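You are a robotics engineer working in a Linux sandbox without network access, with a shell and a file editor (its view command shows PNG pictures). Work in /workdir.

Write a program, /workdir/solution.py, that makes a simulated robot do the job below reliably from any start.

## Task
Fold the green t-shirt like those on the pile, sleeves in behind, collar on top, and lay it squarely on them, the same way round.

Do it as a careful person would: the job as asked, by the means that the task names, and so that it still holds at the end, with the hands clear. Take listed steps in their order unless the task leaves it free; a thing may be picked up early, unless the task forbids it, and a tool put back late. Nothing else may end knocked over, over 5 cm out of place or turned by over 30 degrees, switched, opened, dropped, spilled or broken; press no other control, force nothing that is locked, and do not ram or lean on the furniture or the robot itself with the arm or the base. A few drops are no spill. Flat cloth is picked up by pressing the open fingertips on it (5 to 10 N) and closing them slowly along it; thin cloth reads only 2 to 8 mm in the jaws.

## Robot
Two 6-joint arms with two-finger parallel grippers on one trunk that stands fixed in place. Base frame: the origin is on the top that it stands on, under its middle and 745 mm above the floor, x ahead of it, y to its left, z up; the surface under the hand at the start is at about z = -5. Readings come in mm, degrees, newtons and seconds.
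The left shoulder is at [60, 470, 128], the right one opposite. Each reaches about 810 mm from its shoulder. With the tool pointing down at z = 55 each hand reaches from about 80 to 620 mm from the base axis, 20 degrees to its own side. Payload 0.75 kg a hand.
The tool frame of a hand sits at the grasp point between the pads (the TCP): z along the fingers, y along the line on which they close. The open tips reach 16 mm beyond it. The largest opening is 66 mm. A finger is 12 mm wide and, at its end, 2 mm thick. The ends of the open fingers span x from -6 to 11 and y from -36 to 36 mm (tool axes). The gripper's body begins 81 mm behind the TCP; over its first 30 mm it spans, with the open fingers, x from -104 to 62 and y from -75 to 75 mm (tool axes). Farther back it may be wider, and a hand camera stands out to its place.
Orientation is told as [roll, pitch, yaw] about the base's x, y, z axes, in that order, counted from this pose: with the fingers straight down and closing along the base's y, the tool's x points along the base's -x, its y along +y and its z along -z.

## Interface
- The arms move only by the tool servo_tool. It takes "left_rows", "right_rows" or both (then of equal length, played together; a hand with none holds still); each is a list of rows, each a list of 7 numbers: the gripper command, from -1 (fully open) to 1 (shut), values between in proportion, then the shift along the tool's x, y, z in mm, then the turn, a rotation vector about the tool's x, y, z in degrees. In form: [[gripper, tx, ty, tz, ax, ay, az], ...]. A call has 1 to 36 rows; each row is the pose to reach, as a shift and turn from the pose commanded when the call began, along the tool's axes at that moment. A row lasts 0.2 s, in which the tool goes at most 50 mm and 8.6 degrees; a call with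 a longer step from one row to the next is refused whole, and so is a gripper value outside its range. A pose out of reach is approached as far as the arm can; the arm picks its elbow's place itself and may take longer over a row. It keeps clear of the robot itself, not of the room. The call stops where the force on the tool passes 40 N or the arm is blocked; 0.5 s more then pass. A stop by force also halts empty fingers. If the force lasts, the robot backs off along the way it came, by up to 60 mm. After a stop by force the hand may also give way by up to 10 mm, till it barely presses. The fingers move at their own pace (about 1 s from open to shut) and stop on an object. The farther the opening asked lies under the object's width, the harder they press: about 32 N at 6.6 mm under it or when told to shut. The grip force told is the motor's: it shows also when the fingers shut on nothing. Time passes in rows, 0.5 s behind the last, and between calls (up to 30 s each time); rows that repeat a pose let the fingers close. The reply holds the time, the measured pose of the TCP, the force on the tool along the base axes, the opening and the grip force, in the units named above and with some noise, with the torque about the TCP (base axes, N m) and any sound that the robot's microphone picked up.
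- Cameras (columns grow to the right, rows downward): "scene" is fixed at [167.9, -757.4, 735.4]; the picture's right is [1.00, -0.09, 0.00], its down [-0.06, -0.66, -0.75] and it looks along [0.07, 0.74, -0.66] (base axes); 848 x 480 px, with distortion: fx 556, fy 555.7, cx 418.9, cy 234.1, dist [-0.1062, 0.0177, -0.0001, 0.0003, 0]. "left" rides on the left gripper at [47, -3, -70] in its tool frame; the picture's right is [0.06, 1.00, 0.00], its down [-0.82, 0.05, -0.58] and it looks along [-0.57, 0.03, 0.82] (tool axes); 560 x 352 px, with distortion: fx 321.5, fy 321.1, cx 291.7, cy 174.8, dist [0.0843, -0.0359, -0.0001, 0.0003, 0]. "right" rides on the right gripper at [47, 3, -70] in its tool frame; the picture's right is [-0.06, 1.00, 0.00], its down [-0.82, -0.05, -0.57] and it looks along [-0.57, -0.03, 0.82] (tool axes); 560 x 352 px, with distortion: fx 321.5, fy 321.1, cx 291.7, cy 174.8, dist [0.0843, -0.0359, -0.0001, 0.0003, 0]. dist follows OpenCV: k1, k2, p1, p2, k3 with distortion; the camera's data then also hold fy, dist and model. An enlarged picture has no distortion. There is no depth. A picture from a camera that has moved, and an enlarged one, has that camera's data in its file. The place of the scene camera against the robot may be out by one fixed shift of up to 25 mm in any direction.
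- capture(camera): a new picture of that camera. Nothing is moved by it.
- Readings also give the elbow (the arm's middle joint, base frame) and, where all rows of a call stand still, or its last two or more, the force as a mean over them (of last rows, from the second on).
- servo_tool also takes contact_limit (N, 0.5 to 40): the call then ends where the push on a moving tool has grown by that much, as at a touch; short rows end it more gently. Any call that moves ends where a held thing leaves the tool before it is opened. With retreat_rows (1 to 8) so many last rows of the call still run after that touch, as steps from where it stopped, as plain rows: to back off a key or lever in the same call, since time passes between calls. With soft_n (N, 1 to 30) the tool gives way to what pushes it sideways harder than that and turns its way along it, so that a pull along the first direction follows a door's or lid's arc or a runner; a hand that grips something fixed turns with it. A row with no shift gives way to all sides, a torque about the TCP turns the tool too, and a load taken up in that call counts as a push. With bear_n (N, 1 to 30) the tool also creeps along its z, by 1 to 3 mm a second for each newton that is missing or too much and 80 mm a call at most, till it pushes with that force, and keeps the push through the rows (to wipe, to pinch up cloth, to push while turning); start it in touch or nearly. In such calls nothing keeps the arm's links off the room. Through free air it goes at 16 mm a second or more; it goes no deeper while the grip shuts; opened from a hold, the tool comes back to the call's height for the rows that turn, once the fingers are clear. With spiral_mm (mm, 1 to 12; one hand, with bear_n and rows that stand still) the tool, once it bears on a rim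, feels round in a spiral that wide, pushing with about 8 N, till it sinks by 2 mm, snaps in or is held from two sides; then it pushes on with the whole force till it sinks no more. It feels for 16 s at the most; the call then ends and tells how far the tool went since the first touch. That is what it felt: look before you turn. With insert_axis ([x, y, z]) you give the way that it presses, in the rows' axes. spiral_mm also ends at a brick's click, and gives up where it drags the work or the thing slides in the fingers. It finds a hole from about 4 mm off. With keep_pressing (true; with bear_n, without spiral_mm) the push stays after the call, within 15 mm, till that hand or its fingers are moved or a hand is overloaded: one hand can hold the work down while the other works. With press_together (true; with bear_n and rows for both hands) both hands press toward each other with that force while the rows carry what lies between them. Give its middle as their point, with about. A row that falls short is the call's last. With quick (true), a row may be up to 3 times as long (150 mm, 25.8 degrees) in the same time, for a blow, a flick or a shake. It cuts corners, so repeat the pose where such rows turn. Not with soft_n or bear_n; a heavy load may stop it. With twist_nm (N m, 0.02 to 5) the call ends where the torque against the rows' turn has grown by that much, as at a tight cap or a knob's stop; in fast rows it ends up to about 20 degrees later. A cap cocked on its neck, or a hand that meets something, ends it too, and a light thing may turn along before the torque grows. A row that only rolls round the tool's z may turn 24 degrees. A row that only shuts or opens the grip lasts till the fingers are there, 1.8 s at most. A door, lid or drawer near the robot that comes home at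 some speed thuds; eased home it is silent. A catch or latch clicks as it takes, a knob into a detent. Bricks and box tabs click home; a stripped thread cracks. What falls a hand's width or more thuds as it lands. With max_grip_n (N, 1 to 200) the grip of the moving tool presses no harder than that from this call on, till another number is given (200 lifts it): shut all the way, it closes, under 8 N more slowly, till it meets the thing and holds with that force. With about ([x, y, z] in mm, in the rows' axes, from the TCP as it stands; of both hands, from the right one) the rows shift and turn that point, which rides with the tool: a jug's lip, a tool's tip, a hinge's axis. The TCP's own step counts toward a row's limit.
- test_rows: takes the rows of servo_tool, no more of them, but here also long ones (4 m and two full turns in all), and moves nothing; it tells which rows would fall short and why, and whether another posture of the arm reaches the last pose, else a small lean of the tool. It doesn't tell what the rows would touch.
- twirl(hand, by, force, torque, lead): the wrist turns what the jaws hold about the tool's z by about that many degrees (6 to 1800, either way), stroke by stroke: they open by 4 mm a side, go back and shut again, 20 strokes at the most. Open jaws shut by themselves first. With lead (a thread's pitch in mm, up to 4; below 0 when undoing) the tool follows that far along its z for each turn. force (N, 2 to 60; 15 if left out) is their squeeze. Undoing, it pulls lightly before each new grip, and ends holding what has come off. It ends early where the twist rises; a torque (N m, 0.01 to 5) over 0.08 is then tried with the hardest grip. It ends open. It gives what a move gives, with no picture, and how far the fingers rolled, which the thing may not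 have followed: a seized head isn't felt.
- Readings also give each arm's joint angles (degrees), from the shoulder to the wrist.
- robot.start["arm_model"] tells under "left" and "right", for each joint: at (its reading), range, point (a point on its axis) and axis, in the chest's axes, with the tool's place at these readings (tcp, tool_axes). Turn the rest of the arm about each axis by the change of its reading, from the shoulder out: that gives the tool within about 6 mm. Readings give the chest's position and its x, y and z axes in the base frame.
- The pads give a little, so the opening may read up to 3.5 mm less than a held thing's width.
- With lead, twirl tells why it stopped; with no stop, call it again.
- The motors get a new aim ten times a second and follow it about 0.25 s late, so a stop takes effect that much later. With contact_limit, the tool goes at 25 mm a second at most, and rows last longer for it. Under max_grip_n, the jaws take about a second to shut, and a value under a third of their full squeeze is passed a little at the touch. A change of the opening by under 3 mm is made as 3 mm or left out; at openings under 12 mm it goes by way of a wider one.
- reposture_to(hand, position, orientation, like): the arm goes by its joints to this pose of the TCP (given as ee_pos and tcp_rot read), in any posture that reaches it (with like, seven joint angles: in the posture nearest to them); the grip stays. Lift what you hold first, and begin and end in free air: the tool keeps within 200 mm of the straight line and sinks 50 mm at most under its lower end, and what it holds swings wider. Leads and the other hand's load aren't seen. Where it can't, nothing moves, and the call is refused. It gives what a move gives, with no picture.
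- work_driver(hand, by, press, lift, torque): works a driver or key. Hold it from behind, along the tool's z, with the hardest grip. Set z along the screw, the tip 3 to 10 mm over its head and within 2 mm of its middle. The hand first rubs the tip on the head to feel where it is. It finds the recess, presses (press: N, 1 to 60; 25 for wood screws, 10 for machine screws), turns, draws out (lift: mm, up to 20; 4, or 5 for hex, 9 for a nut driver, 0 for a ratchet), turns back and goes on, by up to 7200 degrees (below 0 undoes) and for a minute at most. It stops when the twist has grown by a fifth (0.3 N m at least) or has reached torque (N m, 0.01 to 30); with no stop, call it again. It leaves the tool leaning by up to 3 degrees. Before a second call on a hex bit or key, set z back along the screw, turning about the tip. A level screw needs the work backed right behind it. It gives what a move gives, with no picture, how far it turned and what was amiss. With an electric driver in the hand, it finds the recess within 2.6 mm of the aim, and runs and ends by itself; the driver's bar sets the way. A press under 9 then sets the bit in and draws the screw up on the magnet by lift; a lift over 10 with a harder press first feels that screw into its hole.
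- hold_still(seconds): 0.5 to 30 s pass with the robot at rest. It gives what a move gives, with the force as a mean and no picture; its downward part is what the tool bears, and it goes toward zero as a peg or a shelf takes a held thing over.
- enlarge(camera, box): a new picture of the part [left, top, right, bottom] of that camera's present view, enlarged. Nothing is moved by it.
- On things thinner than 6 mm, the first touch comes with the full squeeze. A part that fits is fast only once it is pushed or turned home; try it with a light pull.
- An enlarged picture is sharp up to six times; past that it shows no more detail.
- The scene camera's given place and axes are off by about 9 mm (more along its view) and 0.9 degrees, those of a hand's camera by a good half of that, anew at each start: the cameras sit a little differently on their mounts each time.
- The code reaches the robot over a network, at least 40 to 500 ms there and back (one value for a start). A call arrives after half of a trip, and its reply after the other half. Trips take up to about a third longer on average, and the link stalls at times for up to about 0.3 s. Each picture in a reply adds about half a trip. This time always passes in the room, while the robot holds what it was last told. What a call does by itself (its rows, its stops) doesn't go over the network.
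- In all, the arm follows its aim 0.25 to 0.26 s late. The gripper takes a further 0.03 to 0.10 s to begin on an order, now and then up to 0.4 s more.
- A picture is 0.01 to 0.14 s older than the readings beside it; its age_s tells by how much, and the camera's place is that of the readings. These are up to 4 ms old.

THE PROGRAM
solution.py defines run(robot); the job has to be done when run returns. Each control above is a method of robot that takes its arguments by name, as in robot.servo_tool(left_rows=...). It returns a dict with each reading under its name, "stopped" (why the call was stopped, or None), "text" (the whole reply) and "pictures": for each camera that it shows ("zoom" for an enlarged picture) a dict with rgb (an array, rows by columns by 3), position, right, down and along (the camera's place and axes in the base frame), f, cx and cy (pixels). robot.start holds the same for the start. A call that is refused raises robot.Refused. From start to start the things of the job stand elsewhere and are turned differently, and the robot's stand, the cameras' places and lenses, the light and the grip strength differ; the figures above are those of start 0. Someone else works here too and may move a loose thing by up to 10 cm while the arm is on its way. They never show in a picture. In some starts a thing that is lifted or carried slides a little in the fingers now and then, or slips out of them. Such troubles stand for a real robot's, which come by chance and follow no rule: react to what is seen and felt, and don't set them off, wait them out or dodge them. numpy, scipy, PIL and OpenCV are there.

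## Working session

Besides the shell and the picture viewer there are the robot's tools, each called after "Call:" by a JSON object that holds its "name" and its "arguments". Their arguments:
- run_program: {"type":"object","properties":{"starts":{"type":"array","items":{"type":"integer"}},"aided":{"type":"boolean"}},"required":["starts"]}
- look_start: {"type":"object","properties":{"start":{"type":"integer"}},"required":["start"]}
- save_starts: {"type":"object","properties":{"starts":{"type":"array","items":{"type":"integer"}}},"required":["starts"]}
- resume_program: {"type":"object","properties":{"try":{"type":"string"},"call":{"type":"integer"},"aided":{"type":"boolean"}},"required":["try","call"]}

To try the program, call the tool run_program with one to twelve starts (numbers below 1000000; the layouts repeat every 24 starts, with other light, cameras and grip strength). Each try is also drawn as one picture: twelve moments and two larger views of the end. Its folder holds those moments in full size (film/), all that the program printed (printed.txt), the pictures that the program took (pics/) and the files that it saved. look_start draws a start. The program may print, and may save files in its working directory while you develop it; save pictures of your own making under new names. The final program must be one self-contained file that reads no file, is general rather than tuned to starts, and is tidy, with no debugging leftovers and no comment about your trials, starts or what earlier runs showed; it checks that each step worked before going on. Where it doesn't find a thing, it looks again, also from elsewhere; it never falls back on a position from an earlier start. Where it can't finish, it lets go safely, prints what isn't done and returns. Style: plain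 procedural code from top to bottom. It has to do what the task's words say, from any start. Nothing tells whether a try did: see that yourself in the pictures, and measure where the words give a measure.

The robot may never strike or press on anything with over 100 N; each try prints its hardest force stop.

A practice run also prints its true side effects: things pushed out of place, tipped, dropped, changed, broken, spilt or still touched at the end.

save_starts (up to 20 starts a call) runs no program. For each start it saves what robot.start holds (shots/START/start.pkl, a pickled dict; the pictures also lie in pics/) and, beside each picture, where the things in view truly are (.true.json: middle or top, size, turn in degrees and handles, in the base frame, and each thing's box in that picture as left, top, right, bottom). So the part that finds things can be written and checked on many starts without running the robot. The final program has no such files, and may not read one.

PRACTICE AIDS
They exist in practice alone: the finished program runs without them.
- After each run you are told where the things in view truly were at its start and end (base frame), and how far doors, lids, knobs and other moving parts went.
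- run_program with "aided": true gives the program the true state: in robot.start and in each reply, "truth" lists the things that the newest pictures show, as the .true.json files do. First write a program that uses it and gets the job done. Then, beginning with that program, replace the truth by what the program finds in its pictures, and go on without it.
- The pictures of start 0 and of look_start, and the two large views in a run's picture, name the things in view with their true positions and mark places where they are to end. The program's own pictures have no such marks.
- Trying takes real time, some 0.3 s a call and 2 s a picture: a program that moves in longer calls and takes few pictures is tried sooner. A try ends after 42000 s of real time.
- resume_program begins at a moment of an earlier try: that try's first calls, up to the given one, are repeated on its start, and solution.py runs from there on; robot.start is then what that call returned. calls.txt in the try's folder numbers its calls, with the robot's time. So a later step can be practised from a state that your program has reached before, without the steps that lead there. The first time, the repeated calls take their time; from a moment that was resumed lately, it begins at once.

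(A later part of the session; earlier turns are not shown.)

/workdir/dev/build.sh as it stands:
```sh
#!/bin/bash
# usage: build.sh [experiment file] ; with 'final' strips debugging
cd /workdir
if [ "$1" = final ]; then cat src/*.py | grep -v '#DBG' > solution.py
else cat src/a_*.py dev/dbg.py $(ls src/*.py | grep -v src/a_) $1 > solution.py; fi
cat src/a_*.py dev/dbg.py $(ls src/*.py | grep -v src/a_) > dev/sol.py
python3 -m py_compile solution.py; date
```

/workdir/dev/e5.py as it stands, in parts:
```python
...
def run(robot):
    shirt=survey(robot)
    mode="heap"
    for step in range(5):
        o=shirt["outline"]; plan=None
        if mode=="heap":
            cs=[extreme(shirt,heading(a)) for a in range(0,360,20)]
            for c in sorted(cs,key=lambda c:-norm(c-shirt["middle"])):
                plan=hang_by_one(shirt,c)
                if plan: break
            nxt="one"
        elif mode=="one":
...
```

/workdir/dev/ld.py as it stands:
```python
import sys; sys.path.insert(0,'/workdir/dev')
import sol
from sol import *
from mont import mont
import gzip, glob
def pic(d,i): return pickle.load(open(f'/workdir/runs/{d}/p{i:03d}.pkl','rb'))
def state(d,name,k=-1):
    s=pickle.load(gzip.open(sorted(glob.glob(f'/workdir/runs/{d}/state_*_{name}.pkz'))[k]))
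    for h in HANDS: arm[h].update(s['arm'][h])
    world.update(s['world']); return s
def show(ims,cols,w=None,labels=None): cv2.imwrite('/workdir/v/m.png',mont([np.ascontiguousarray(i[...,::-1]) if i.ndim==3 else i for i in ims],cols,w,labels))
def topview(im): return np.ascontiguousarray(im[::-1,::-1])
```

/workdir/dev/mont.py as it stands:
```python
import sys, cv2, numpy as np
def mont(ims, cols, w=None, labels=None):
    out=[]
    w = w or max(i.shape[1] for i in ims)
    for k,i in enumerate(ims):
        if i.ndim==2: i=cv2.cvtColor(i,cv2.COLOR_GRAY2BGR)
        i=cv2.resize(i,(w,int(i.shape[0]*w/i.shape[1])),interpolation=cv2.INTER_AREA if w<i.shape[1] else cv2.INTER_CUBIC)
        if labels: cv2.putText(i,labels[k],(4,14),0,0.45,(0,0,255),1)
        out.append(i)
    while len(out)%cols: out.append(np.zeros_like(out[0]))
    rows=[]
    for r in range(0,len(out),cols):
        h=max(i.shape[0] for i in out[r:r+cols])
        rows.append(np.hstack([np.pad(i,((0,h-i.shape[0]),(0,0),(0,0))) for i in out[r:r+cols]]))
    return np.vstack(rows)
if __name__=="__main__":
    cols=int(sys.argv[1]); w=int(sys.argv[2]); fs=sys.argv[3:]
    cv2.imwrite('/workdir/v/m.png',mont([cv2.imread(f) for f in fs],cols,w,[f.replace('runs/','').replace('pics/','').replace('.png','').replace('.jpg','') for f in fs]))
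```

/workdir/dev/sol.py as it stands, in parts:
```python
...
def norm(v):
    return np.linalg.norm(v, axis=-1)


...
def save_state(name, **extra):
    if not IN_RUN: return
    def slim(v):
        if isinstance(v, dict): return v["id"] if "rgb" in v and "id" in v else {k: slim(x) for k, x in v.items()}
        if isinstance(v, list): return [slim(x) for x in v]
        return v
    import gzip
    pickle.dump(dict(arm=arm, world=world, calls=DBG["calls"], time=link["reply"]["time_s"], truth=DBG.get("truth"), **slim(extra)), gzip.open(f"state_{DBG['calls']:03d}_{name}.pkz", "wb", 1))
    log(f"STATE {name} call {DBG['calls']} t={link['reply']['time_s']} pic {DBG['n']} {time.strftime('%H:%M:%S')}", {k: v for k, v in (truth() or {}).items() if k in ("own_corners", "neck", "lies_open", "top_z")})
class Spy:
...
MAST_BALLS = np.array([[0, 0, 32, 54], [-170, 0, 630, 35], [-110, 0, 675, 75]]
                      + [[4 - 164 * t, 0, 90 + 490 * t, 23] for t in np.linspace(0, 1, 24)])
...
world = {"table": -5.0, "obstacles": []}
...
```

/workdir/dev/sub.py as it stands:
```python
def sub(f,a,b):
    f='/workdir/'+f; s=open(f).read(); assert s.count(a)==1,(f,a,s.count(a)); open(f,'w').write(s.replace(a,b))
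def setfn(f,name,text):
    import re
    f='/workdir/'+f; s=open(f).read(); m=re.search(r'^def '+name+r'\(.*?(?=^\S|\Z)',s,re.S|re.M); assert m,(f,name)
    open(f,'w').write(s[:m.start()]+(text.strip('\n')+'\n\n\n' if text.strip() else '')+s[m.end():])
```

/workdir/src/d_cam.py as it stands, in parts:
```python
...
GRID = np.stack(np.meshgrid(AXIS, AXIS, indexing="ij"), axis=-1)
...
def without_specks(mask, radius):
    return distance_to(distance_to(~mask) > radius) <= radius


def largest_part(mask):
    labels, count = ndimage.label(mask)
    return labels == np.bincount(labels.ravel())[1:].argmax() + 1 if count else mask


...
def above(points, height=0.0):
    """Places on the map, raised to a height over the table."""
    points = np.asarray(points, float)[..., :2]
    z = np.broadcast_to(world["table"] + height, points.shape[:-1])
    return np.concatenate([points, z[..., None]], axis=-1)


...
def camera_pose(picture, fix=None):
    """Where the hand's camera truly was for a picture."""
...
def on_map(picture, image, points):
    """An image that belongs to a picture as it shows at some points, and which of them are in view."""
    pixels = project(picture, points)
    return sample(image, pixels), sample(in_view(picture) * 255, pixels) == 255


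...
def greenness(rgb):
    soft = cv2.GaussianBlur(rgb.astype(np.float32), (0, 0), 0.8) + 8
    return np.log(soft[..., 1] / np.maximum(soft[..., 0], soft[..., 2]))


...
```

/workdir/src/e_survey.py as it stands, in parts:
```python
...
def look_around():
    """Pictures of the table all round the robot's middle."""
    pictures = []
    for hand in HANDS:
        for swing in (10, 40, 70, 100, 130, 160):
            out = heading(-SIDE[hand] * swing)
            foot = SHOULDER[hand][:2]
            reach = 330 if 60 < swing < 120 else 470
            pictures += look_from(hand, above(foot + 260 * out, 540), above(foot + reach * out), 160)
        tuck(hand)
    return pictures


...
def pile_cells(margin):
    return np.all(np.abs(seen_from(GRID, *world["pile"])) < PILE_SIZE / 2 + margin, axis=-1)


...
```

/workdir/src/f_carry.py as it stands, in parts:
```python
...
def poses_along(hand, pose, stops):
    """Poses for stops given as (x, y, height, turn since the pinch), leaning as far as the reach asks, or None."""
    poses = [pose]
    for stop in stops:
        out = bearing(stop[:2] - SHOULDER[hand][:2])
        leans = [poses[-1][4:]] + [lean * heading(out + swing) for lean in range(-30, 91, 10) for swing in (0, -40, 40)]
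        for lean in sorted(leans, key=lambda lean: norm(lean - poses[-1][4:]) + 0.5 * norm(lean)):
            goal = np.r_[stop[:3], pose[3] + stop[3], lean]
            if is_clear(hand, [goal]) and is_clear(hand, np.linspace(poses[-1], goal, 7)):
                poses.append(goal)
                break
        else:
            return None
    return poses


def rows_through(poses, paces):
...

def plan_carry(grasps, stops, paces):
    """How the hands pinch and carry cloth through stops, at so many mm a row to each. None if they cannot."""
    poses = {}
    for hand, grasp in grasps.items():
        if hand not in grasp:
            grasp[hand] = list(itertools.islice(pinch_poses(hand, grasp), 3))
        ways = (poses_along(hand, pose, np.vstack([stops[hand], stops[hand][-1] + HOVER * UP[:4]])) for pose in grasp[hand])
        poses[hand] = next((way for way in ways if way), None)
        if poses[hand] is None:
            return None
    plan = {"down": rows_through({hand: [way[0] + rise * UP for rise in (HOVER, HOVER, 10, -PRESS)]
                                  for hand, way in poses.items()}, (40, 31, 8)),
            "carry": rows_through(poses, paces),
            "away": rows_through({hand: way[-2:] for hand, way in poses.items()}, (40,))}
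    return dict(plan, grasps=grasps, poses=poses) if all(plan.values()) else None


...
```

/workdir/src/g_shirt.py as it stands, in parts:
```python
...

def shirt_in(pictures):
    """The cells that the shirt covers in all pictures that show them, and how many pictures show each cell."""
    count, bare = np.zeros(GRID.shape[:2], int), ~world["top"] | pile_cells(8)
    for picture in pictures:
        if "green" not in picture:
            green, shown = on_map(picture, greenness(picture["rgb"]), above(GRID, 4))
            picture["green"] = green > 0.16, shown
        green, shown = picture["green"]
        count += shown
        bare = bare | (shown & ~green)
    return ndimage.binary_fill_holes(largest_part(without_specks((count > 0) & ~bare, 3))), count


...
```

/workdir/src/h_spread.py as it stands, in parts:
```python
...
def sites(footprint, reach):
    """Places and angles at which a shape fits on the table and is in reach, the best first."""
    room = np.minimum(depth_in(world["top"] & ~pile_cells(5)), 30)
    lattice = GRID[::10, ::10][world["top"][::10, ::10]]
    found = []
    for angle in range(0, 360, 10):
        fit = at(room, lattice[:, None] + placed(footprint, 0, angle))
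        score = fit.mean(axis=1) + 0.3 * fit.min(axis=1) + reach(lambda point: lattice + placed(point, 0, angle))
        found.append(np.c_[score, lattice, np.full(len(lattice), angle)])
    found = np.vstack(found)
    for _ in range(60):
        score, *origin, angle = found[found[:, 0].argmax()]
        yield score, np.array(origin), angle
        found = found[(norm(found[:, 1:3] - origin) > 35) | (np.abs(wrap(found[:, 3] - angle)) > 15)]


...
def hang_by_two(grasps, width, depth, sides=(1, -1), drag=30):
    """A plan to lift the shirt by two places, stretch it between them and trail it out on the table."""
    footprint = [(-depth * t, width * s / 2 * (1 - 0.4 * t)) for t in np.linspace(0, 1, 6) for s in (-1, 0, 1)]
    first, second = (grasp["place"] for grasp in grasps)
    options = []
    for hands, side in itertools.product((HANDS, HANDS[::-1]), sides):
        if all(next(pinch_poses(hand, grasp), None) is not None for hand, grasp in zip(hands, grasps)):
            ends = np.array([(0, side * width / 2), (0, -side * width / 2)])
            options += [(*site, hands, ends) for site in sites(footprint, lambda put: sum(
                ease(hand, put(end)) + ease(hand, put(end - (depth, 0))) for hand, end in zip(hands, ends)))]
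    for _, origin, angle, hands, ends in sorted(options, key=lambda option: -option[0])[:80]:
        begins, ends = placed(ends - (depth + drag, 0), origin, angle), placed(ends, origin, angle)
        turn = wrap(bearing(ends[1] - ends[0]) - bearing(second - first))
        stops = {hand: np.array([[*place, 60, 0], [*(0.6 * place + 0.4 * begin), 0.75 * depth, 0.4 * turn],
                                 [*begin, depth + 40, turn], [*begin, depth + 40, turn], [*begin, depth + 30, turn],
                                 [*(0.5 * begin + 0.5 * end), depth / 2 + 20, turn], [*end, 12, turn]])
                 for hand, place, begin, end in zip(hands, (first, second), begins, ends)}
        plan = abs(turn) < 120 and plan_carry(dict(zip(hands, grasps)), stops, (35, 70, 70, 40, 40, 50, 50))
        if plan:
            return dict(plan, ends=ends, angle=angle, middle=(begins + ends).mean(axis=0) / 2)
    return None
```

View /workdir/v/m.png

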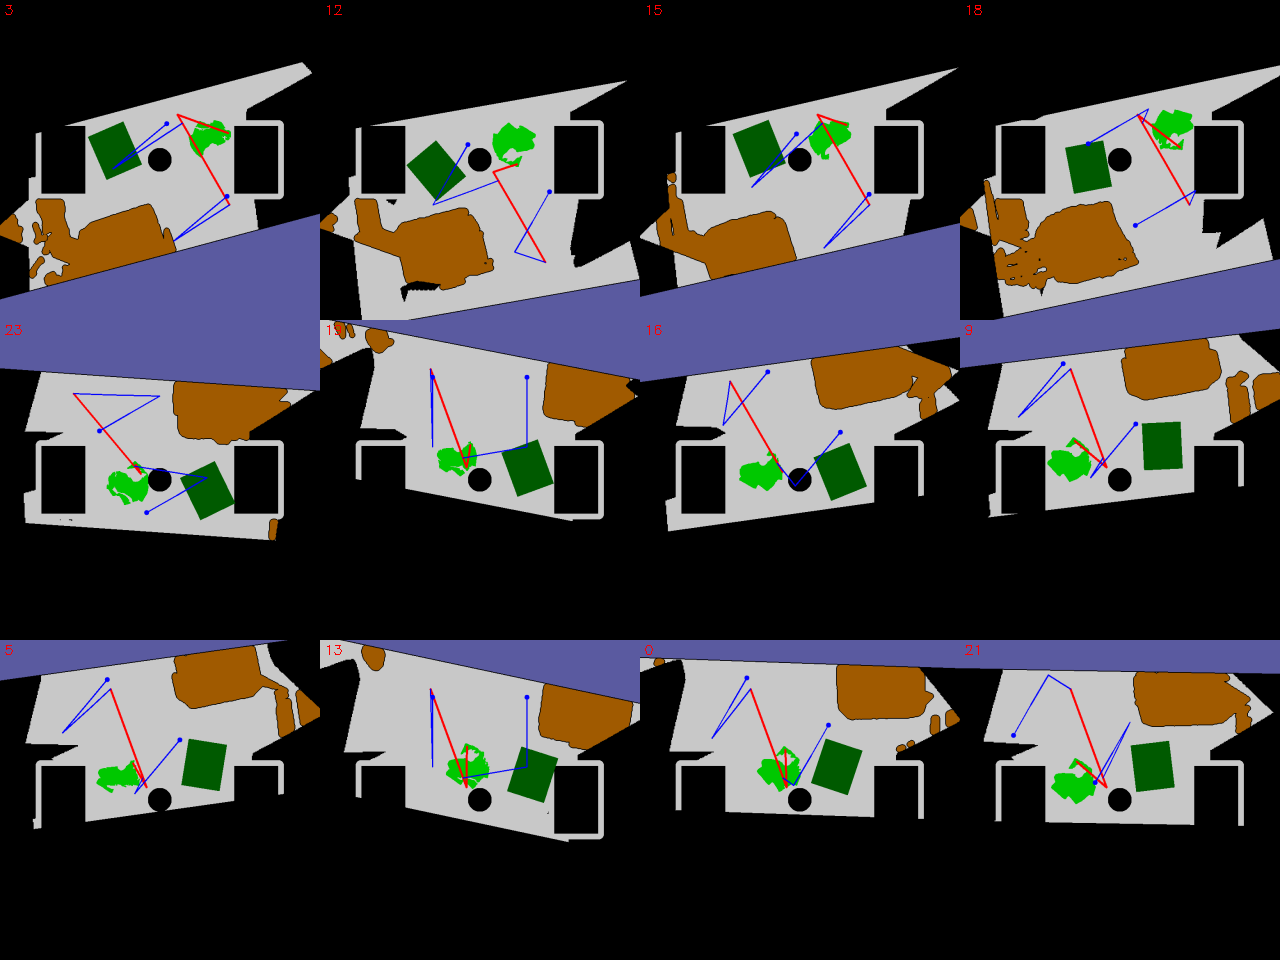

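```bash
cd /workdir && cp /tmp/t.py dev/t_plan.py && cat > /tmp/t.py <<'E'
exec(open('/workdir/dev/sub.py').read())
setfn('src/g_shirt.py','shirt_in','''def cloth_pixels(picture):
    """Two layers: what is surely green cloth or its print, and what may be because it is so dark."""
    green = ndimage.binary_fill_holes(greenness(picture["rgb"]) > 0.13)
    light = cv2.GaussianBlur(picture["rgb"][..., 0], (0, 0), 0.8)
    return np.dstack([green, ndimage.binary_fill_holes(green | (light < 0.25 * np.percentile(light, 90)))]).astype(np.float32)


def shirt_in(pictures):
    """The cells that the shirt covers in all pictures that show them, and how many pictures show each cell."""
    count, sure, bare = np.zeros(GRID.shape[:2], int), False, ~world["top"] | pile_cells(8)
    for picture in pictures:
        if "cloth" not in picture:
            cloth, shown = on_map(picture, cloth_pixels(picture), above(GRID, 4))
            picture["cloth"] = cloth > 0.5, shown
        cloth, shown = picture["cloth"]
        count += shown
        sure, bare = sure | (shown & cloth[..., 0]), bare | (shown & ~cloth[..., 1])
    return ndimage.binary_fill_holes(largest_part(without_specks(sure & ~bare, 3))), count
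''')
sub('src/e_survey.py','(10, 40, 70, 100, 130, 160)','(-20, 10, 40, 70, 100, 130, 160)')
sub('src/f_carry.py','''def plan_carry(''','''def passes_mast(poses):
    """Whether cloth that hangs from the hands, and between them, gets past the mast on their way."""
    ways = [np.vstack([np.linspace(a, b, 8) for a, b in zip(way[1:], way[2:])]) for way in poses.values()]
    cloth = np.linspace(ways[0], ways[-1], 12).reshape(-1, 1, 6)
    lower = MAST_BALLS[:, 2] < cloth[..., 2]
    return not np.any(lower & (norm(cloth[..., :2] - MAST_BALLS[:, :2]) < MAST_BALLS[:, 3] + 15))


def plan_carry(''')
sub('src/f_carry.py','''            return None
    plan = {"down"''','''            return None
    if not passes_mast(poses):
        return None
    plan = {"down"''')
sub('src/h_spread.py','0.3 * fit.min','0.6 * fit.min')
sub('src/h_spread.py','for t in np.linspace(0, 1, 6) for s in (-1, 0, 1)]','for t in np.linspace(0, 1, 6) for s in np.linspace(-1, 1, 7)]')
sub('src/h_spread.py','pile_cells(5)), 30)','pile_cells(5)), 50)')
E
python3 /tmp/t.py; dev/build.sh dev/e5.py; python3 dev/t_plan.py
```

```text
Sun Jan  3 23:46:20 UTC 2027
3 0 True False [2.9 0.5 0.1 3. ] [29] None
12 0 True False [2.6 0.4 0.1 6. ] [29] None
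15 0 True False [2.7 0.5 0.1 4.1] [29] None
18 0 True False [2.7 0.5 0.2 5.5] [29] None
23 0 True False [2.7 0.5 0.1 5.1] [27] None
19 0 True True [2.8 0.5 0.1 0.7] [29] [22, 22]
16 0 True True [2.7 0.5 0.1 1.9] [28] [23, 23]
9 0 True True [2.7 0.5 0.2 0.7] [28] [20, 20]
5 0 True True [2.7 0.6 0.1 0.6] [29] [20, 20]
13 0 True True [2.7 0.5 0.2 0.6] [29] [22, 22]
0 0 True True [2.8 0.5 0.2 0.6] [28] [22, 22]
21 0 True True [2.8 0.6 0.2 0.8] [29] [22, 22]
```

View /workdir/v/m.png

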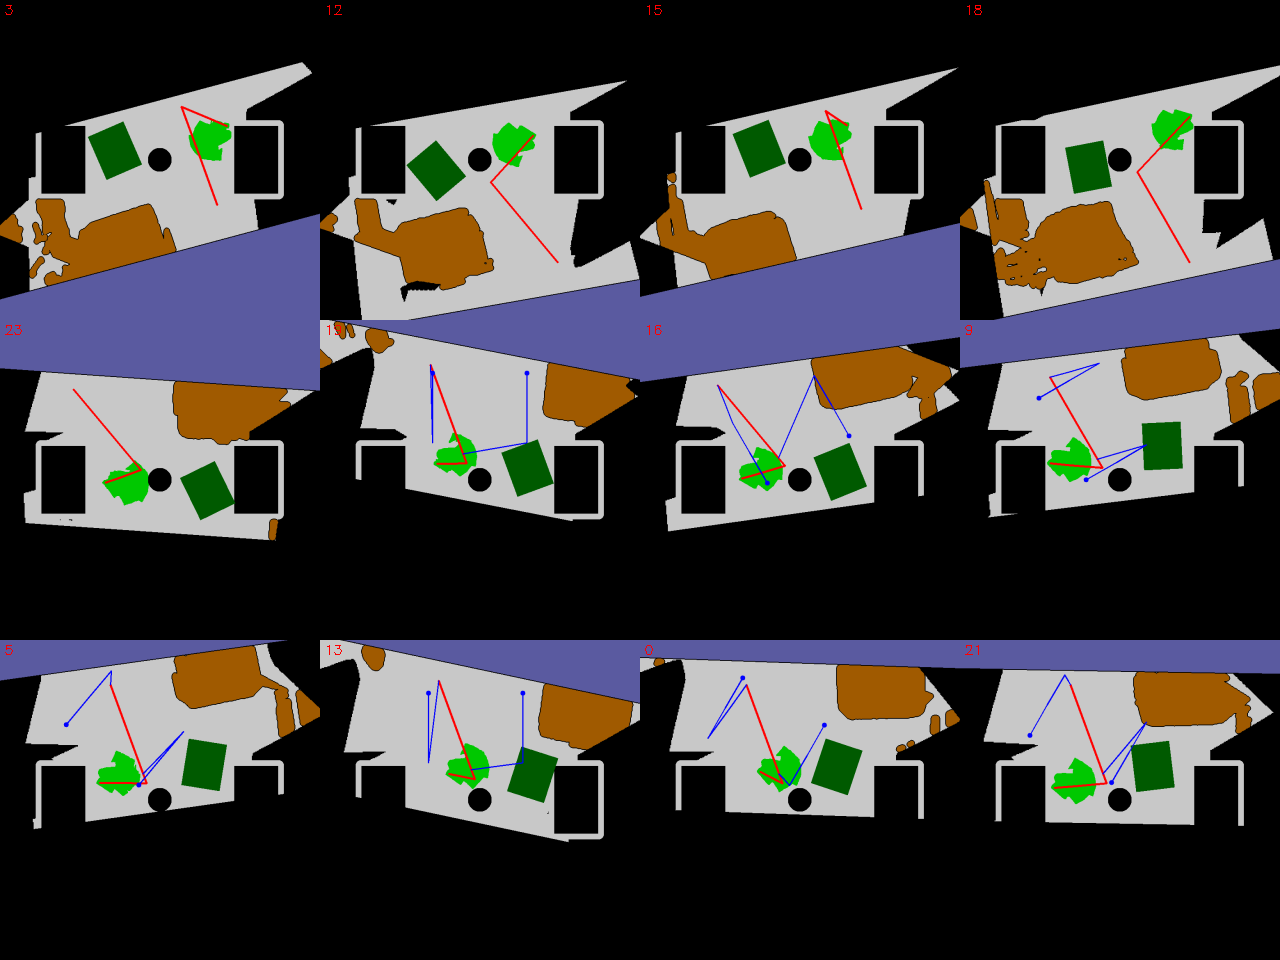

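```bash
cd /workdir && sed -i 's/range(5):/range(3):/' dev/e5.py && dev/build.sh dev/e5.py
```

```text
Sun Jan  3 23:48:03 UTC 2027
```

Call:
{"name": "run_program", "arguments": {"starts": [3,12,23,19,16,9,5,13,0,21,2,4], "aided": true}}

```text
start 3: the program ran to its end; ended at 271 s after 147 calls; force stops 0; side effects: none; picture: runs/011_start3/film.png
truly, at the start (base frame, mm): green t-shirt middle [84.0, -240.0, 19.0], its own corners (two of the hem, then the upper outer ends) [[126.0, -204.0, 1.0], [81.0, -247.0, -1.0], [36.0, -189.0, -1.0], [157.0, -339.0, -1.0]], the middle of its top edge [49.0, -286.0, 0.0], 22% lying open
truly, at the end (base frame, mm): green t-shirt middle [41.0, -211.0, 12.0], its own corners (two of the hem, then the upper outer ends) [[-235.0, -271.0, -1.0], [-25.0, -190.0, -1.0], [206.0, -133.0, 5.0], [106.0, -196.0, 11.0]], the middle of its top edge [123.0, -214.0, -1.0], 38% lying open; folded green t-shirt middle [42.0, 224.0, 29.0], turned 112.0 degrees; folded green t-shirt middle [39.0, 227.0, 8.0], turned 110.0 degrees

start 12: the program ran to its end; ended at 241 s after 139 calls; force stops 3, the hardest at 66 N; side effects: none; picture: runs/011_start12/film.png
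truly, at the start (base frame, mm): green t-shirt middle [68.0, -156.0, 16.0], its own corners (two of the hem, then the upper outer ends) [[118.0, -133.0, -3.0], [63.0, -161.0, -4.0], [36.0, -93.0, -5.0], [110.0, -271.0, -4.0]], the middle of its top edge [21.0, -190.0, -4.0], 22% lying open
truly, at the end (base frame, mm): green t-shirt middle [-284.0, -165.0, 10.0], its own corners (two of the hem, then the upper outer ends) [[-220.0, -122.0, 15.0], [-224.0, -78.0, -4.0], [-200.0, -48.0, -5.0], [-467.0, -330.0, 10.0]], the middle of its top edge [-320.0, -188.0, -4.0], 39% lying open; folded green t-shirt middle [-56.0, 216.0, 25.0], turned 129.0 degrees; folded green t-shirt middle [-60.0, 227.0, 4.0], turned 126.0 degrees

start 23: the program ran to its end; ended at 265 s after 151 calls; force stops 0; side effects: none; picture: runs/011_start23/film.png
truly, at the start (base frame, mm): green t-shirt middle [-11.0, 150.0, 12.0], its own corners (two of the hem, then the upper outer ends) [[-66.0, 151.0, -6.0], [-5.0, 153.0, -8.0], [-9.0, 80.0, -8.0], [1.0, 272.0, -8.0]], the middle of its top edge [46.0, 161.0, -7.0], 22% lying open; washing basket middle [326.0, -312.0, 56.0], turned -91.0 degrees; porch cactus middle [466.0, 700.0, 71.0], turned -95.0 degrees
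truly, at the end (base frame, mm): green t-shirt middle [291.0, 173.0, -2.0], its own corners (two of the hem, then the upper outer ends) [[255.0, 263.0, -8.0], [470.0, 231.0, 1.0], [302.0, 390.0, -4.0], [147.0, -67.0, -3.0]], the middle of its top edge [139.0, 194.0, -8.0], 61% lying open; folded green t-shirt middle [-43.0, -234.0, 22.0], turned -65.0 degrees; folded green t-shirt middle [-42.0, -246.0, 1.0], turned -68.0 degrees; washing basket middle [326.0, -312.0, 56.0], turned -91.0 degrees

start 19: the program ran to its end; ended at 323 s after 157 calls; force stops 0; side effects: none; picture: runs/011_start19/film.png
truly, at the start (base frame, mm): green t-shirt middle [126.0, 107.0, 12.0], its own corners (two of the hem, then the upper outer ends) [[74.0, 86.0, -7.0], [130.0, 113.0, -8.0], [155.0, 43.0, -9.0], [88.0, 224.0, -8.0]], the middle of its top edge [173.0, 140.0, -8.0], 22% lying open; porch cactus middle [650.0, 497.0, 71.0], turned -101.0 degrees; folded green t-shirt middle [61.0, -235.0, 21.0], turned -70.0 degrees; folded green t-shirt middle [61.0, -246.0, 0.0], turned -73.0 degrees
truly, at the end (base frame, mm): green t-shirt middle [444.0, 0.0, -4.0], its own corners (two of the hem, then the upper outer ends) [[590.0, 240.0, 5.0], [361.0, 42.0, 9.0], [498.0, -199.0, 0.0], [278.0, 155.0, -7.0]], the middle of its top edge [304.0, -103.0, -8.0], 66% lying open

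start 16: the program ran to its end; ended at 241 s after 143 calls; force stops 1, the hardest at 40 N; side effects: none; picture: runs/011_start16/film.png
truly, at the start (base frame, mm): green t-shirt middle [49.0, 179.0, 21.0], its own corners (two of the hem, then the upper outer ends) [[-1.0, 155.0, 2.0], [53.0, 185.0, 1.0], [82.0, 117.0, 0.0], [3.0, 293.0, 1.0]], the middle of its top edge [94.0, 215.0, 1.0], 22% lying open; washing basket middle [481.0, -293.0, 64.0], turned -77.0 degrees; porch cactus middle [388.0, 725.0, 80.0], turned -81.0 degrees
truly, at the end (base frame, mm): green t-shirt middle [168.0, 83.0, 9.0], its own corners (two of the hem, then the upper outer ends) [[345.0, 83.0, 2.0], [235.0, -167.0, 15.0], [322.0, 149.0, 8.0], [34.0, 224.0, 0.0]], the middle of its top edge [81.0, 220.0, 8.0], 52% lying open; folded green t-shirt middle [24.0, -206.0, 31.0], turned -72.0 degrees; folded green t-shirt middle [33.0, -204.0, 9.0], turned -72.0 degrees

start 9: the program ran to its end; ended at 184 s after 111 calls; force stops 0; side effects: none; picture: runs/011_start9/film.png
truly, at the start (base frame, mm): green t-shirt middle [99.0, 229.0, 19.0], its own corners (two of the hem, then the upper outer ends) [[44.0, 222.0, 1.0], [104.0, 234.0, -1.0], [112.0, 161.0, -1.0], [90.0, 352.0, -1.0]], the middle of its top edge [153.0, 250.0, -1.0], 22% lying open; washing basket middle [524.0, -251.0, 63.0], turned -80.0 degrees; folded green t-shirt middle [165.0, -208.0, 29.0], turned -88.0 degrees; folded green t-shirt middle [165.0, -220.0, 8.0], turned -91.0 degrees
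truly, at the end (base frame, mm): green t-shirt middle [99.0, 229.0, 19.0], its own corners (two of the hem, then the upper outer ends) [[44.0, 222.0, 1.0], [104.0, 234.0, -1.0], [112.0, 161.0, -1.0], [90.0, 352.0, -1.0]], the middle of its top edge [153.0, 250.0, -1.0], 22% lying open; folded green t-shirt middle [165.0, -208.0, 29.0], turned -88.0 degrees; folded green t-shirt middle [165.0, -220.0, 8.0], turned -91.0 degrees; washing basket middle [524.0, -251.0, 63.0], turned -80.0 degrees
solution.py:339: RuntimeWarning: overflow encountered in multiply
  return cv2.distanceTransform((~mask).astype(np.uint8), cv2.DIST_L2, 5) * CELL

start 5: the program ran to its end; ended at 268 s after 155 calls; force stops 1, the hardest at 40 N; side effects: none; picture: runs/011_start5/film.png
truly, at the start (base frame, mm): green t-shirt middle [125.0, 191.0, 16.0], its own corners (two of the hem, then the upper outer ends) [[73.0, 170.0, -3.0], [129.0, 196.0, -4.0], [154.0, 127.0, -5.0], [86.0, 308.0, -4.0]], the middle of its top edge [172.0, 224.0, -4.0], 22% lying open; washing basket middle [583.0, -278.0, 59.0], turned -78.0 degrees; folded green t-shirt middle [170.0, -216.0, 25.0], turned -99.0 degrees; folded green t-shirt middle [166.0, -224.0, 4.0], turned -102.0 degrees; porch cactus middle [494.0, 739.0, 75.0], turned -82.0 degrees
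truly, at the end (base frame, mm): green t-shirt middle [407.0, 115.0, 6.0], its own corners (two of the hem, then the upper outer ends) [[205.0, 91.0, 5.0], [360.0, -136.0, 9.0], [324.0, 165.0, -5.0], [455.0, 308.0, -2.0]], the middle of its top edge [561.0, 224.0, -4.0], 54% lying open; folded green t-shirt middle [170.0, -216.0, 25.0], turned -99.0 degrees; folded green t-shirt middle [166.0, -224.0, 4.0], turned -102.0 degrees

start 13: the program ran to its end; ended at 305 s after 158 calls; force stops 0; side effects: none; picture: runs/011_start13/film.png
truly, at the start (base frame, mm): green t-shirt middle [173.0, 47.0, 13.0], its own corners (two of the hem, then the upper outer ends) [[121.0, 27.0, -5.0], [177.0, 52.0, -7.0], [201.0, -17.0, -7.0], [137.0, 165.0, -7.0]], the middle of its top edge [221.0, 79.0, -7.0], 22% lying open; washing basket middle [397.0, -477.0, 57.0], turned -98.0 degrees; folded green t-shirt middle [126.0, -259.0, 23.0], turned -108.0 degrees; folded green t-shirt middle [121.0, -272.0, 2.0], turned -111.0 degrees
truly, at the end (base frame, mm): green t-shirt middle [459.0, 23.0, -1.0], its own corners (two of the hem, then the upper outer ends) [[267.0, 183.0, -7.0], [256.0, -137.0, -7.0], [546.0, -210.0, 2.0], [541.0, 258.0, 14.0]], the middle of its top edge [455.0, 28.0, -3.0], 71% lying open

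start 0: the program ran to its end; ended at 262 s after 145 calls; force stops 0; side effects: none; picture: runs/011_start0/film.png
truly, at the start (base frame, mm): green t-shirt middle [154.0, 87.0, 16.0], its own corners (two of the hem, then the upper outer ends) [[99.0, 80.0, -2.0], [159.0, 91.0, -4.0], [166.0, 18.0, -4.0], [148.0, 210.0, -4.0]], the middle of its top edge [208.0, 106.0, -3.0], 22% lying open; washing basket middle [514.0, -386.0, 60.0], turned -88.0 degrees; porch cactus middle [605.0, 631.0, 75.0], turned -92.0 degrees; folded green t-shirt middle [165.0, -178.0, 26.0], turned -108.0 degrees; folded green t-shirt middle [160.0, -185.0, 5.0], turned -111.0 degrees
truly, at the end (base frame, mm): green t-shirt middle [400.0, 135.0, 0.0], its own corners (two of the hem, then the upper outer ends) [[356.0, -131.0, 6.0], [351.0, 87.0, -4.0], [598.0, 279.0, 10.0], [158.0, 151.0, 6.0]], the middle of its top edge [361.0, 313.0, -4.0], 77% lying open; folded green t-shirt middle [165.0, -178.0, 26.0], turned -108.0 degrees; folded green t-shirt middle [160.0, -185.0, 5.0], turned -111.0 degrees; washing basket middle [514.0, -386.0, 60.0], turned -88.0 degrees

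start 21: the program ran to its end; ended at 228 s after 133 calls; force stops 3, the hardest at 52 N; side effects: none; picture: runs/011_start21/film.png
truly, at the start (base frame, mm): green t-shirt middle [88.0, 206.0, 13.0], its own corners (two of the hem, then the upper outer ends) [[34.0, 192.0, -5.0], [93.0, 211.0, -7.0], [109.0, 139.0, -7.0], [65.0, 327.0, -7.0]], the middle of its top edge [139.0, 232.0, -7.0], 22% lying open; washing basket middle [478.0, -303.0, 57.0], turned -86.0 degrees; folded green t-shirt middle [166.0, -163.0, 23.0], turned -83.0 degrees; folded green t-shirt middle [168.0, -167.0, 2.0], turned -85.0 degrees
truly, at the end (base frame, mm): green t-shirt middle [78.0, 205.0, 12.0], its own corners (two of the hem, then the upper outer ends) [[26.0, 188.0, -5.0], [90.0, 211.0, -7.0], [109.0, 139.0, -7.0], [25.0, 318.0, -4.0]], the middle of its top edge [131.0, 236.0, -6.0], 23% lying open; folded green t-shirt middle [166.0, -163.0, 23.0], turned -83.0 degrees; folded green t-shirt middle [168.0, -167.0, 2.0], turned -85.0 degrees

start 2: the program ran to its end; ended at 272 s after 153 calls; force stops 0; side effects: none; picture: runs/011_start2/film.png
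truly, at the start (base frame, mm): green t-shirt middle [164.0, 107.0, 13.0], its own corners (two of the hem, then the upper outer ends) [[112.0, 87.0, -6.0], [169.0, 112.0, -7.0], [193.0, 43.0, -8.0], [129.0, 225.0, -7.0]], the middle of its top edge [213.0, 139.0, -7.0], 22% lying open; washing basket middle [459.0, -429.0, 56.0], turned -92.0 degrees; folded green t-shirt middle [94.0, -242.0, 22.0], turned -96.0 degrees
truly, at the end (base frame, mm): green t-shirt middle [371.0, 63.0, -2.0], its own corners (two of the hem, then the upper outer ends) [[596.0, 181.0, 19.0], [309.0, 145.0, 7.0], [279.0, -161.0, -1.0], [314.0, 277.0, -7.0]], the middle of its top edge [206.0, 40.0, -2.0], 63% lying open; folded green t-shirt middle [94.0, -242.0, 22.0], turned -96.0 degrees; folded green t-shirt middle [92.0, -251.0, 1.0], turned -98.0 degrees; washing basket middle [459.0, -429.0, 56.0], turned -92.0 degrees

start 4: the program ran to its end; ended at 277 s after 153 calls; force stops 0; side effects: none; picture: runs/011_start4/film.png
truly, at the start (base frame, mm): green t-shirt middle [157.0, 136.0, 13.0], its own corners (two of the hem, then the upper outer ends) [[108.0, 111.0, -6.0], [161.0, 142.0, -7.0], [192.0, 75.0, -8.0], [109.0, 249.0, -8.0]], the middle of its top edge [202.0, 173.0, -7.0], 22% lying open; washing basket middle [474.0, -320.0, 56.0], turned -93.0 degrees; folded green t-shirt middle [198.0, -208.0, 22.0], turned -90.0 degrees; folded green t-shirt middle [200.0, -212.0, 1.0], turned -93.0 degrees
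truly, at the end (base frame, mm): green t-shirt middle [305.0, 256.0, -2.0], its own corners (two of the hem, then the upper outer ends) [[544.0, 293.0, -7.0], [389.0, 37.0, 2.0], [107.0, 98.0, 4.0], [352.0, 491.0, 6.0]], the middle of its top edge [315.0, 251.0, -3.0], 71% lying open; folded green t-shirt middle [198.0, -208.0, 22.0], turned -90.0 degrees; folded green t-shirt middle [200.0, -212.0, 1.0], turned -93.0 degrees
```

```bash
cd /workdir; cat >> dev/ld.py <<'E'
def ortho(P,mid,half=320,res=1.6,h=5):
    a=np.arange(half,-half,-res); G=above(np.stack(np.meshgrid(a+mid[0],a+mid[1],indexing='ij'),-1),h)
    out=np.zeros(G.shape,np.uint8); best=np.full(G.shape[:2],1e9)
    for p in P:
        im,ok=on_map(p,p['rgb'],G); c=camera_pose(p)[0]; d=np.where(ok,norm(G[...,:2]-c[:2])+3*np.maximum(0,15-cv2.distanceTransform(ok.astype(np.uint8),cv2.DIST_L2,3))*10,2e9); m=d<best; out[m]=im[m]; best[m]=d[m]
    px=lambda p:(int((mid[1]+half-p[1])/res),int((mid[0]+half-p[0])/res))
    return out,px
def tr(s):
    t=[x for x in s['truth'] if x['name']=='green t-shirt']; return t[0] if t else None
def draw_state(d,k,half=320,res=1.6,line=False,name='shirt'):
    s=state(d,name,k); sh=s['shirt']; im,px=ortho([pic(d,i) for i in sh['pictures']],sh['middle'],half,res)
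    if line: cv2.polylines(im,[np.array([px(p) for p in sh['outline']])],True,(255,0,255),1)
    t=tr(s)
    if t:
        for c,p in zip('hHsSn',t['own_corners']+[t['neck']]): cv2.circle(im,px(p),2,(255,0,0),-1); cv2.putText(im,c,px(p),0,0.5,(255,0,0),1)
    return im,px,s
def nstates(d,name='shirt'): return len(glob.glob(f'/workdir/runs/{d}/state_*_{name}.pkz'))
E
cat > dev/st.py <<'E'
exec(open('/workdir/dev/ld.py').read())
run,starts,ks,cols,w=sys.argv[1],sys.argv[2].split(','),[int(k) for k in sys.argv[3].split(',')],int(sys.argv[4]),int(sys.argv[5]); half=int(sys.argv[6]) if len(sys.argv)>6 else 320
ims=[];lab=[]
for n in starts:
    d=f'{run}_start{n}'
    for k in ks:
        if k<nstates(d): ims.append(draw_state(d,k,half,2*half/w)[0]); lab.append(f'{n}:{k}')
show(ims,cols,w,lab)
E
python3 dev/st.py 011 19,13,0,2,4,5,23,3 1,2,3 6 320; grep -v "go_to" runs/011_start13/log.txt | cut -c1-170 | grep -vE "^ +\[|PLAN" | tail -52; tail -5 runs/011_start9/log.txt | cut -c1-200
```

```text
calib ['l', 'l', 'l', 'l', 'l', 'l', 'l', 'l', 'l', 'l', 'r', 'r', 'r', 'r', 'r', 'r', 'r', 'r', 'r', 'r'] [0.6 0.3 0.3 0.5 0.2 0.2 0.6 0.7 0.7 0.2 0.7 1.8 0.6 1.1 0.2 0.
   -2.2   -1.6    0.7   -0.     0.1   -0.     0.1    0.5    0.2    0.3   76.1 -201.2   30.6   63.8 -239.9   27.2   51.3 -278.8   29.9] 13
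pile (array([ 120.9, -258.2]), np.float64(-17.73824276836639)) -6.283901579135414 {'name': 'folded green t-shirt', 'centre': [126.0, -259.0, 23.0], 'size': [189.0, 229.0,
STATE shirt call 99 t=174.0 pic 37 23:52:03 {'top_z': 56.0, 'own_corners': [[121.0, 27.0, -5.0], [177.0, 52.0, -7.0], [201.0, -17.0, -7.0], [137.0, 165.0, -7.0]], 'lies_o
STEP heap one True
  #101 carry_out t=181.0 l [126.7 147.1   4.7] err [-3.3 -3.2  5. ] F [-1.3, 1.4, 12.6] w 4.0 g 33.2 real 72
  #102 play t=184.9 l [197.6 120.8 399.6] err [ 2.9  0.7 -1.3] F [2.5, -3.3, 3.0] w 3.4 g 33.0 real 116
  #103 play t=188.0 l [554.2 246.3  19.5] err [-2.  -0.4 -0.2] F [-6.3, 1.4, 0.7] w 3.1 g 32.8 real 82
  #104 carry_out t=189.6 l [554.2 246.3  89.5] err [-0.9  0.5 -9. ] F [-0.8, -0.5, -3.3] w 24.1 g 0.1 real 35
RESULT True
STATE shirt call 119 t=213.7 pic 43 23:57:35 {'top_z': 26.0, 'own_corners': [[289.0, 163.0, -7.0], [90.0, 72.0, -3.0], [145.0, 122.0, 0.0], [575.0, 239.0, 1.0]], 'lies_op
LENGTH 510.56439358811537
STEP one two True
  #123 carry_out t=229.9 l [554.2 238.5   4.7] err [ 0.2 -2.3  1.2] F [1.7, -0.9, 7.1] w 2.9 g 33.2 real 111
  #123 carry_out t=229.9 r [106.5  77.9   4.7] err [0.6 1.7 5.2] F [0.2, -2.2, 7.5] w 3.1 g 8.0 real 111
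  #124 play t=234.4 l [494.9 327.6 119.5] err [ 0.1 -0.5 -1. ] F [-5.9, 2.7, -1.6] w 2.9 g 32.9 real 100
  #124 play t=234.4 r [190.  -47.3 116.9] err [0.8 0.3 2.6] F [0.5, 1.3, 2.6] w 2.9 g 7.6 real 100
  #125 play t=235.7 l [573.1 262.   21.7] err [-0.9 -0.1 -1.6] F [-8.4, 4.2, -0.3] w 2.9 g 33.2 real 39
  #125 play t=235.7 r [ 268.1 -112.8   19.1] err [ 1.6 -0.5  1.5] F [1.0, 1.7, 2.4] w 2.9 g 7.5 real 39
  #126 carry_out t=237.2 l [573.1 262.   91.7] err [ -0.1   1.  -11.4] F [0.6, -0.2, -2.5] w 23.9 g 0.1 real 34
  #126 carry_out t=237.2 r [ 268.1 -112.8   89.1] err [ 1.6 -0.4 -4.1] F [0.3, 0.0, -3.6] w 23.9 g 0.0 real 34
RESULT True
STATE shirt call 140 t=262.9 pic 48 00:02:55 {'top_z': 23.0, 'own_corners': [[243.0, 190.0, 10.0], [273.0, -116.0, 4.0], [122.0, 197.0, -5.0], [594.0, 266.0, 7.0]], 'lies
SPAN 471.8389555770062
STEP two done True
  #143 carry_out t=275.8 l [574.  259.5   4.7] err [-0.8 -1.2  1.3] F [-4.6, 1.2, 4.7] w 2.9 g 33.4 real 182
  #143 carry_out t=275.8 r [142.2 185.8   8.3] err [-0.5  0.3  3.9] F [-2.0, -9.0, 4.9] w 4.0 g 8.4 real 182
  #144 play t=281.1 l [445.  242.9 113.4] err [-0.5 -0.3  0.9] F [-5.2, 2.8, -0.8] w 2.9 g 33.6 real 88
  #144 play t=281.1 r [ 433.2 -203.2  108.3] err [-0.6  0.3  0.7] F [-3.3, -3.7, 0.5] w 3.6 g 6.9 real 88
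  #145 play t=282.4 l [540.  242.9  21.9] err [ 0.1 -0.5  0.4] F [-7.3, 2.8, -0.1] w 2.9 g 33.2 real 21
  #145 play t=282.4 r [ 528.2 -202.1   16.9] err [-1.1 -0.9  0.4] F [-5.7, -3.1, 1.6] w 3.6 g 7.4 real 21
  #146 carry_out t=283.9 l [540.  242.9  91.9] err [ 1.   0.6 -8.7] F [0.4, -0.9, -2.4] w 23.9 g 0.0 real 21
  #146 carry_out t=283.9 r [ 528.2 -202.1   86.9] err [-0.1 -0.6 -8.7] F [-1.8, -0.9, -3.9] w 24.6 g 0.1 real 21
RESULT True
STATE shirt call 158 t=304.2 pic 52 00:08:34 {'top_z': 22.0, 'own_corners': [[267.0, 183.0, -7.0], [256.0, -137.0, -7.0], [546.0, -210.0, 2.0], [541.0, 258.0, 14.0]], 'li
    return see_shirt(GRID[map_table(pictures)].mean(axis=0))
  File "solution.py", line 824, in see_shirt
    raise Trouble("the shirt is not to be seen on the table")
<run_path>.Trouble: the shirt is not to be seen on the table
```

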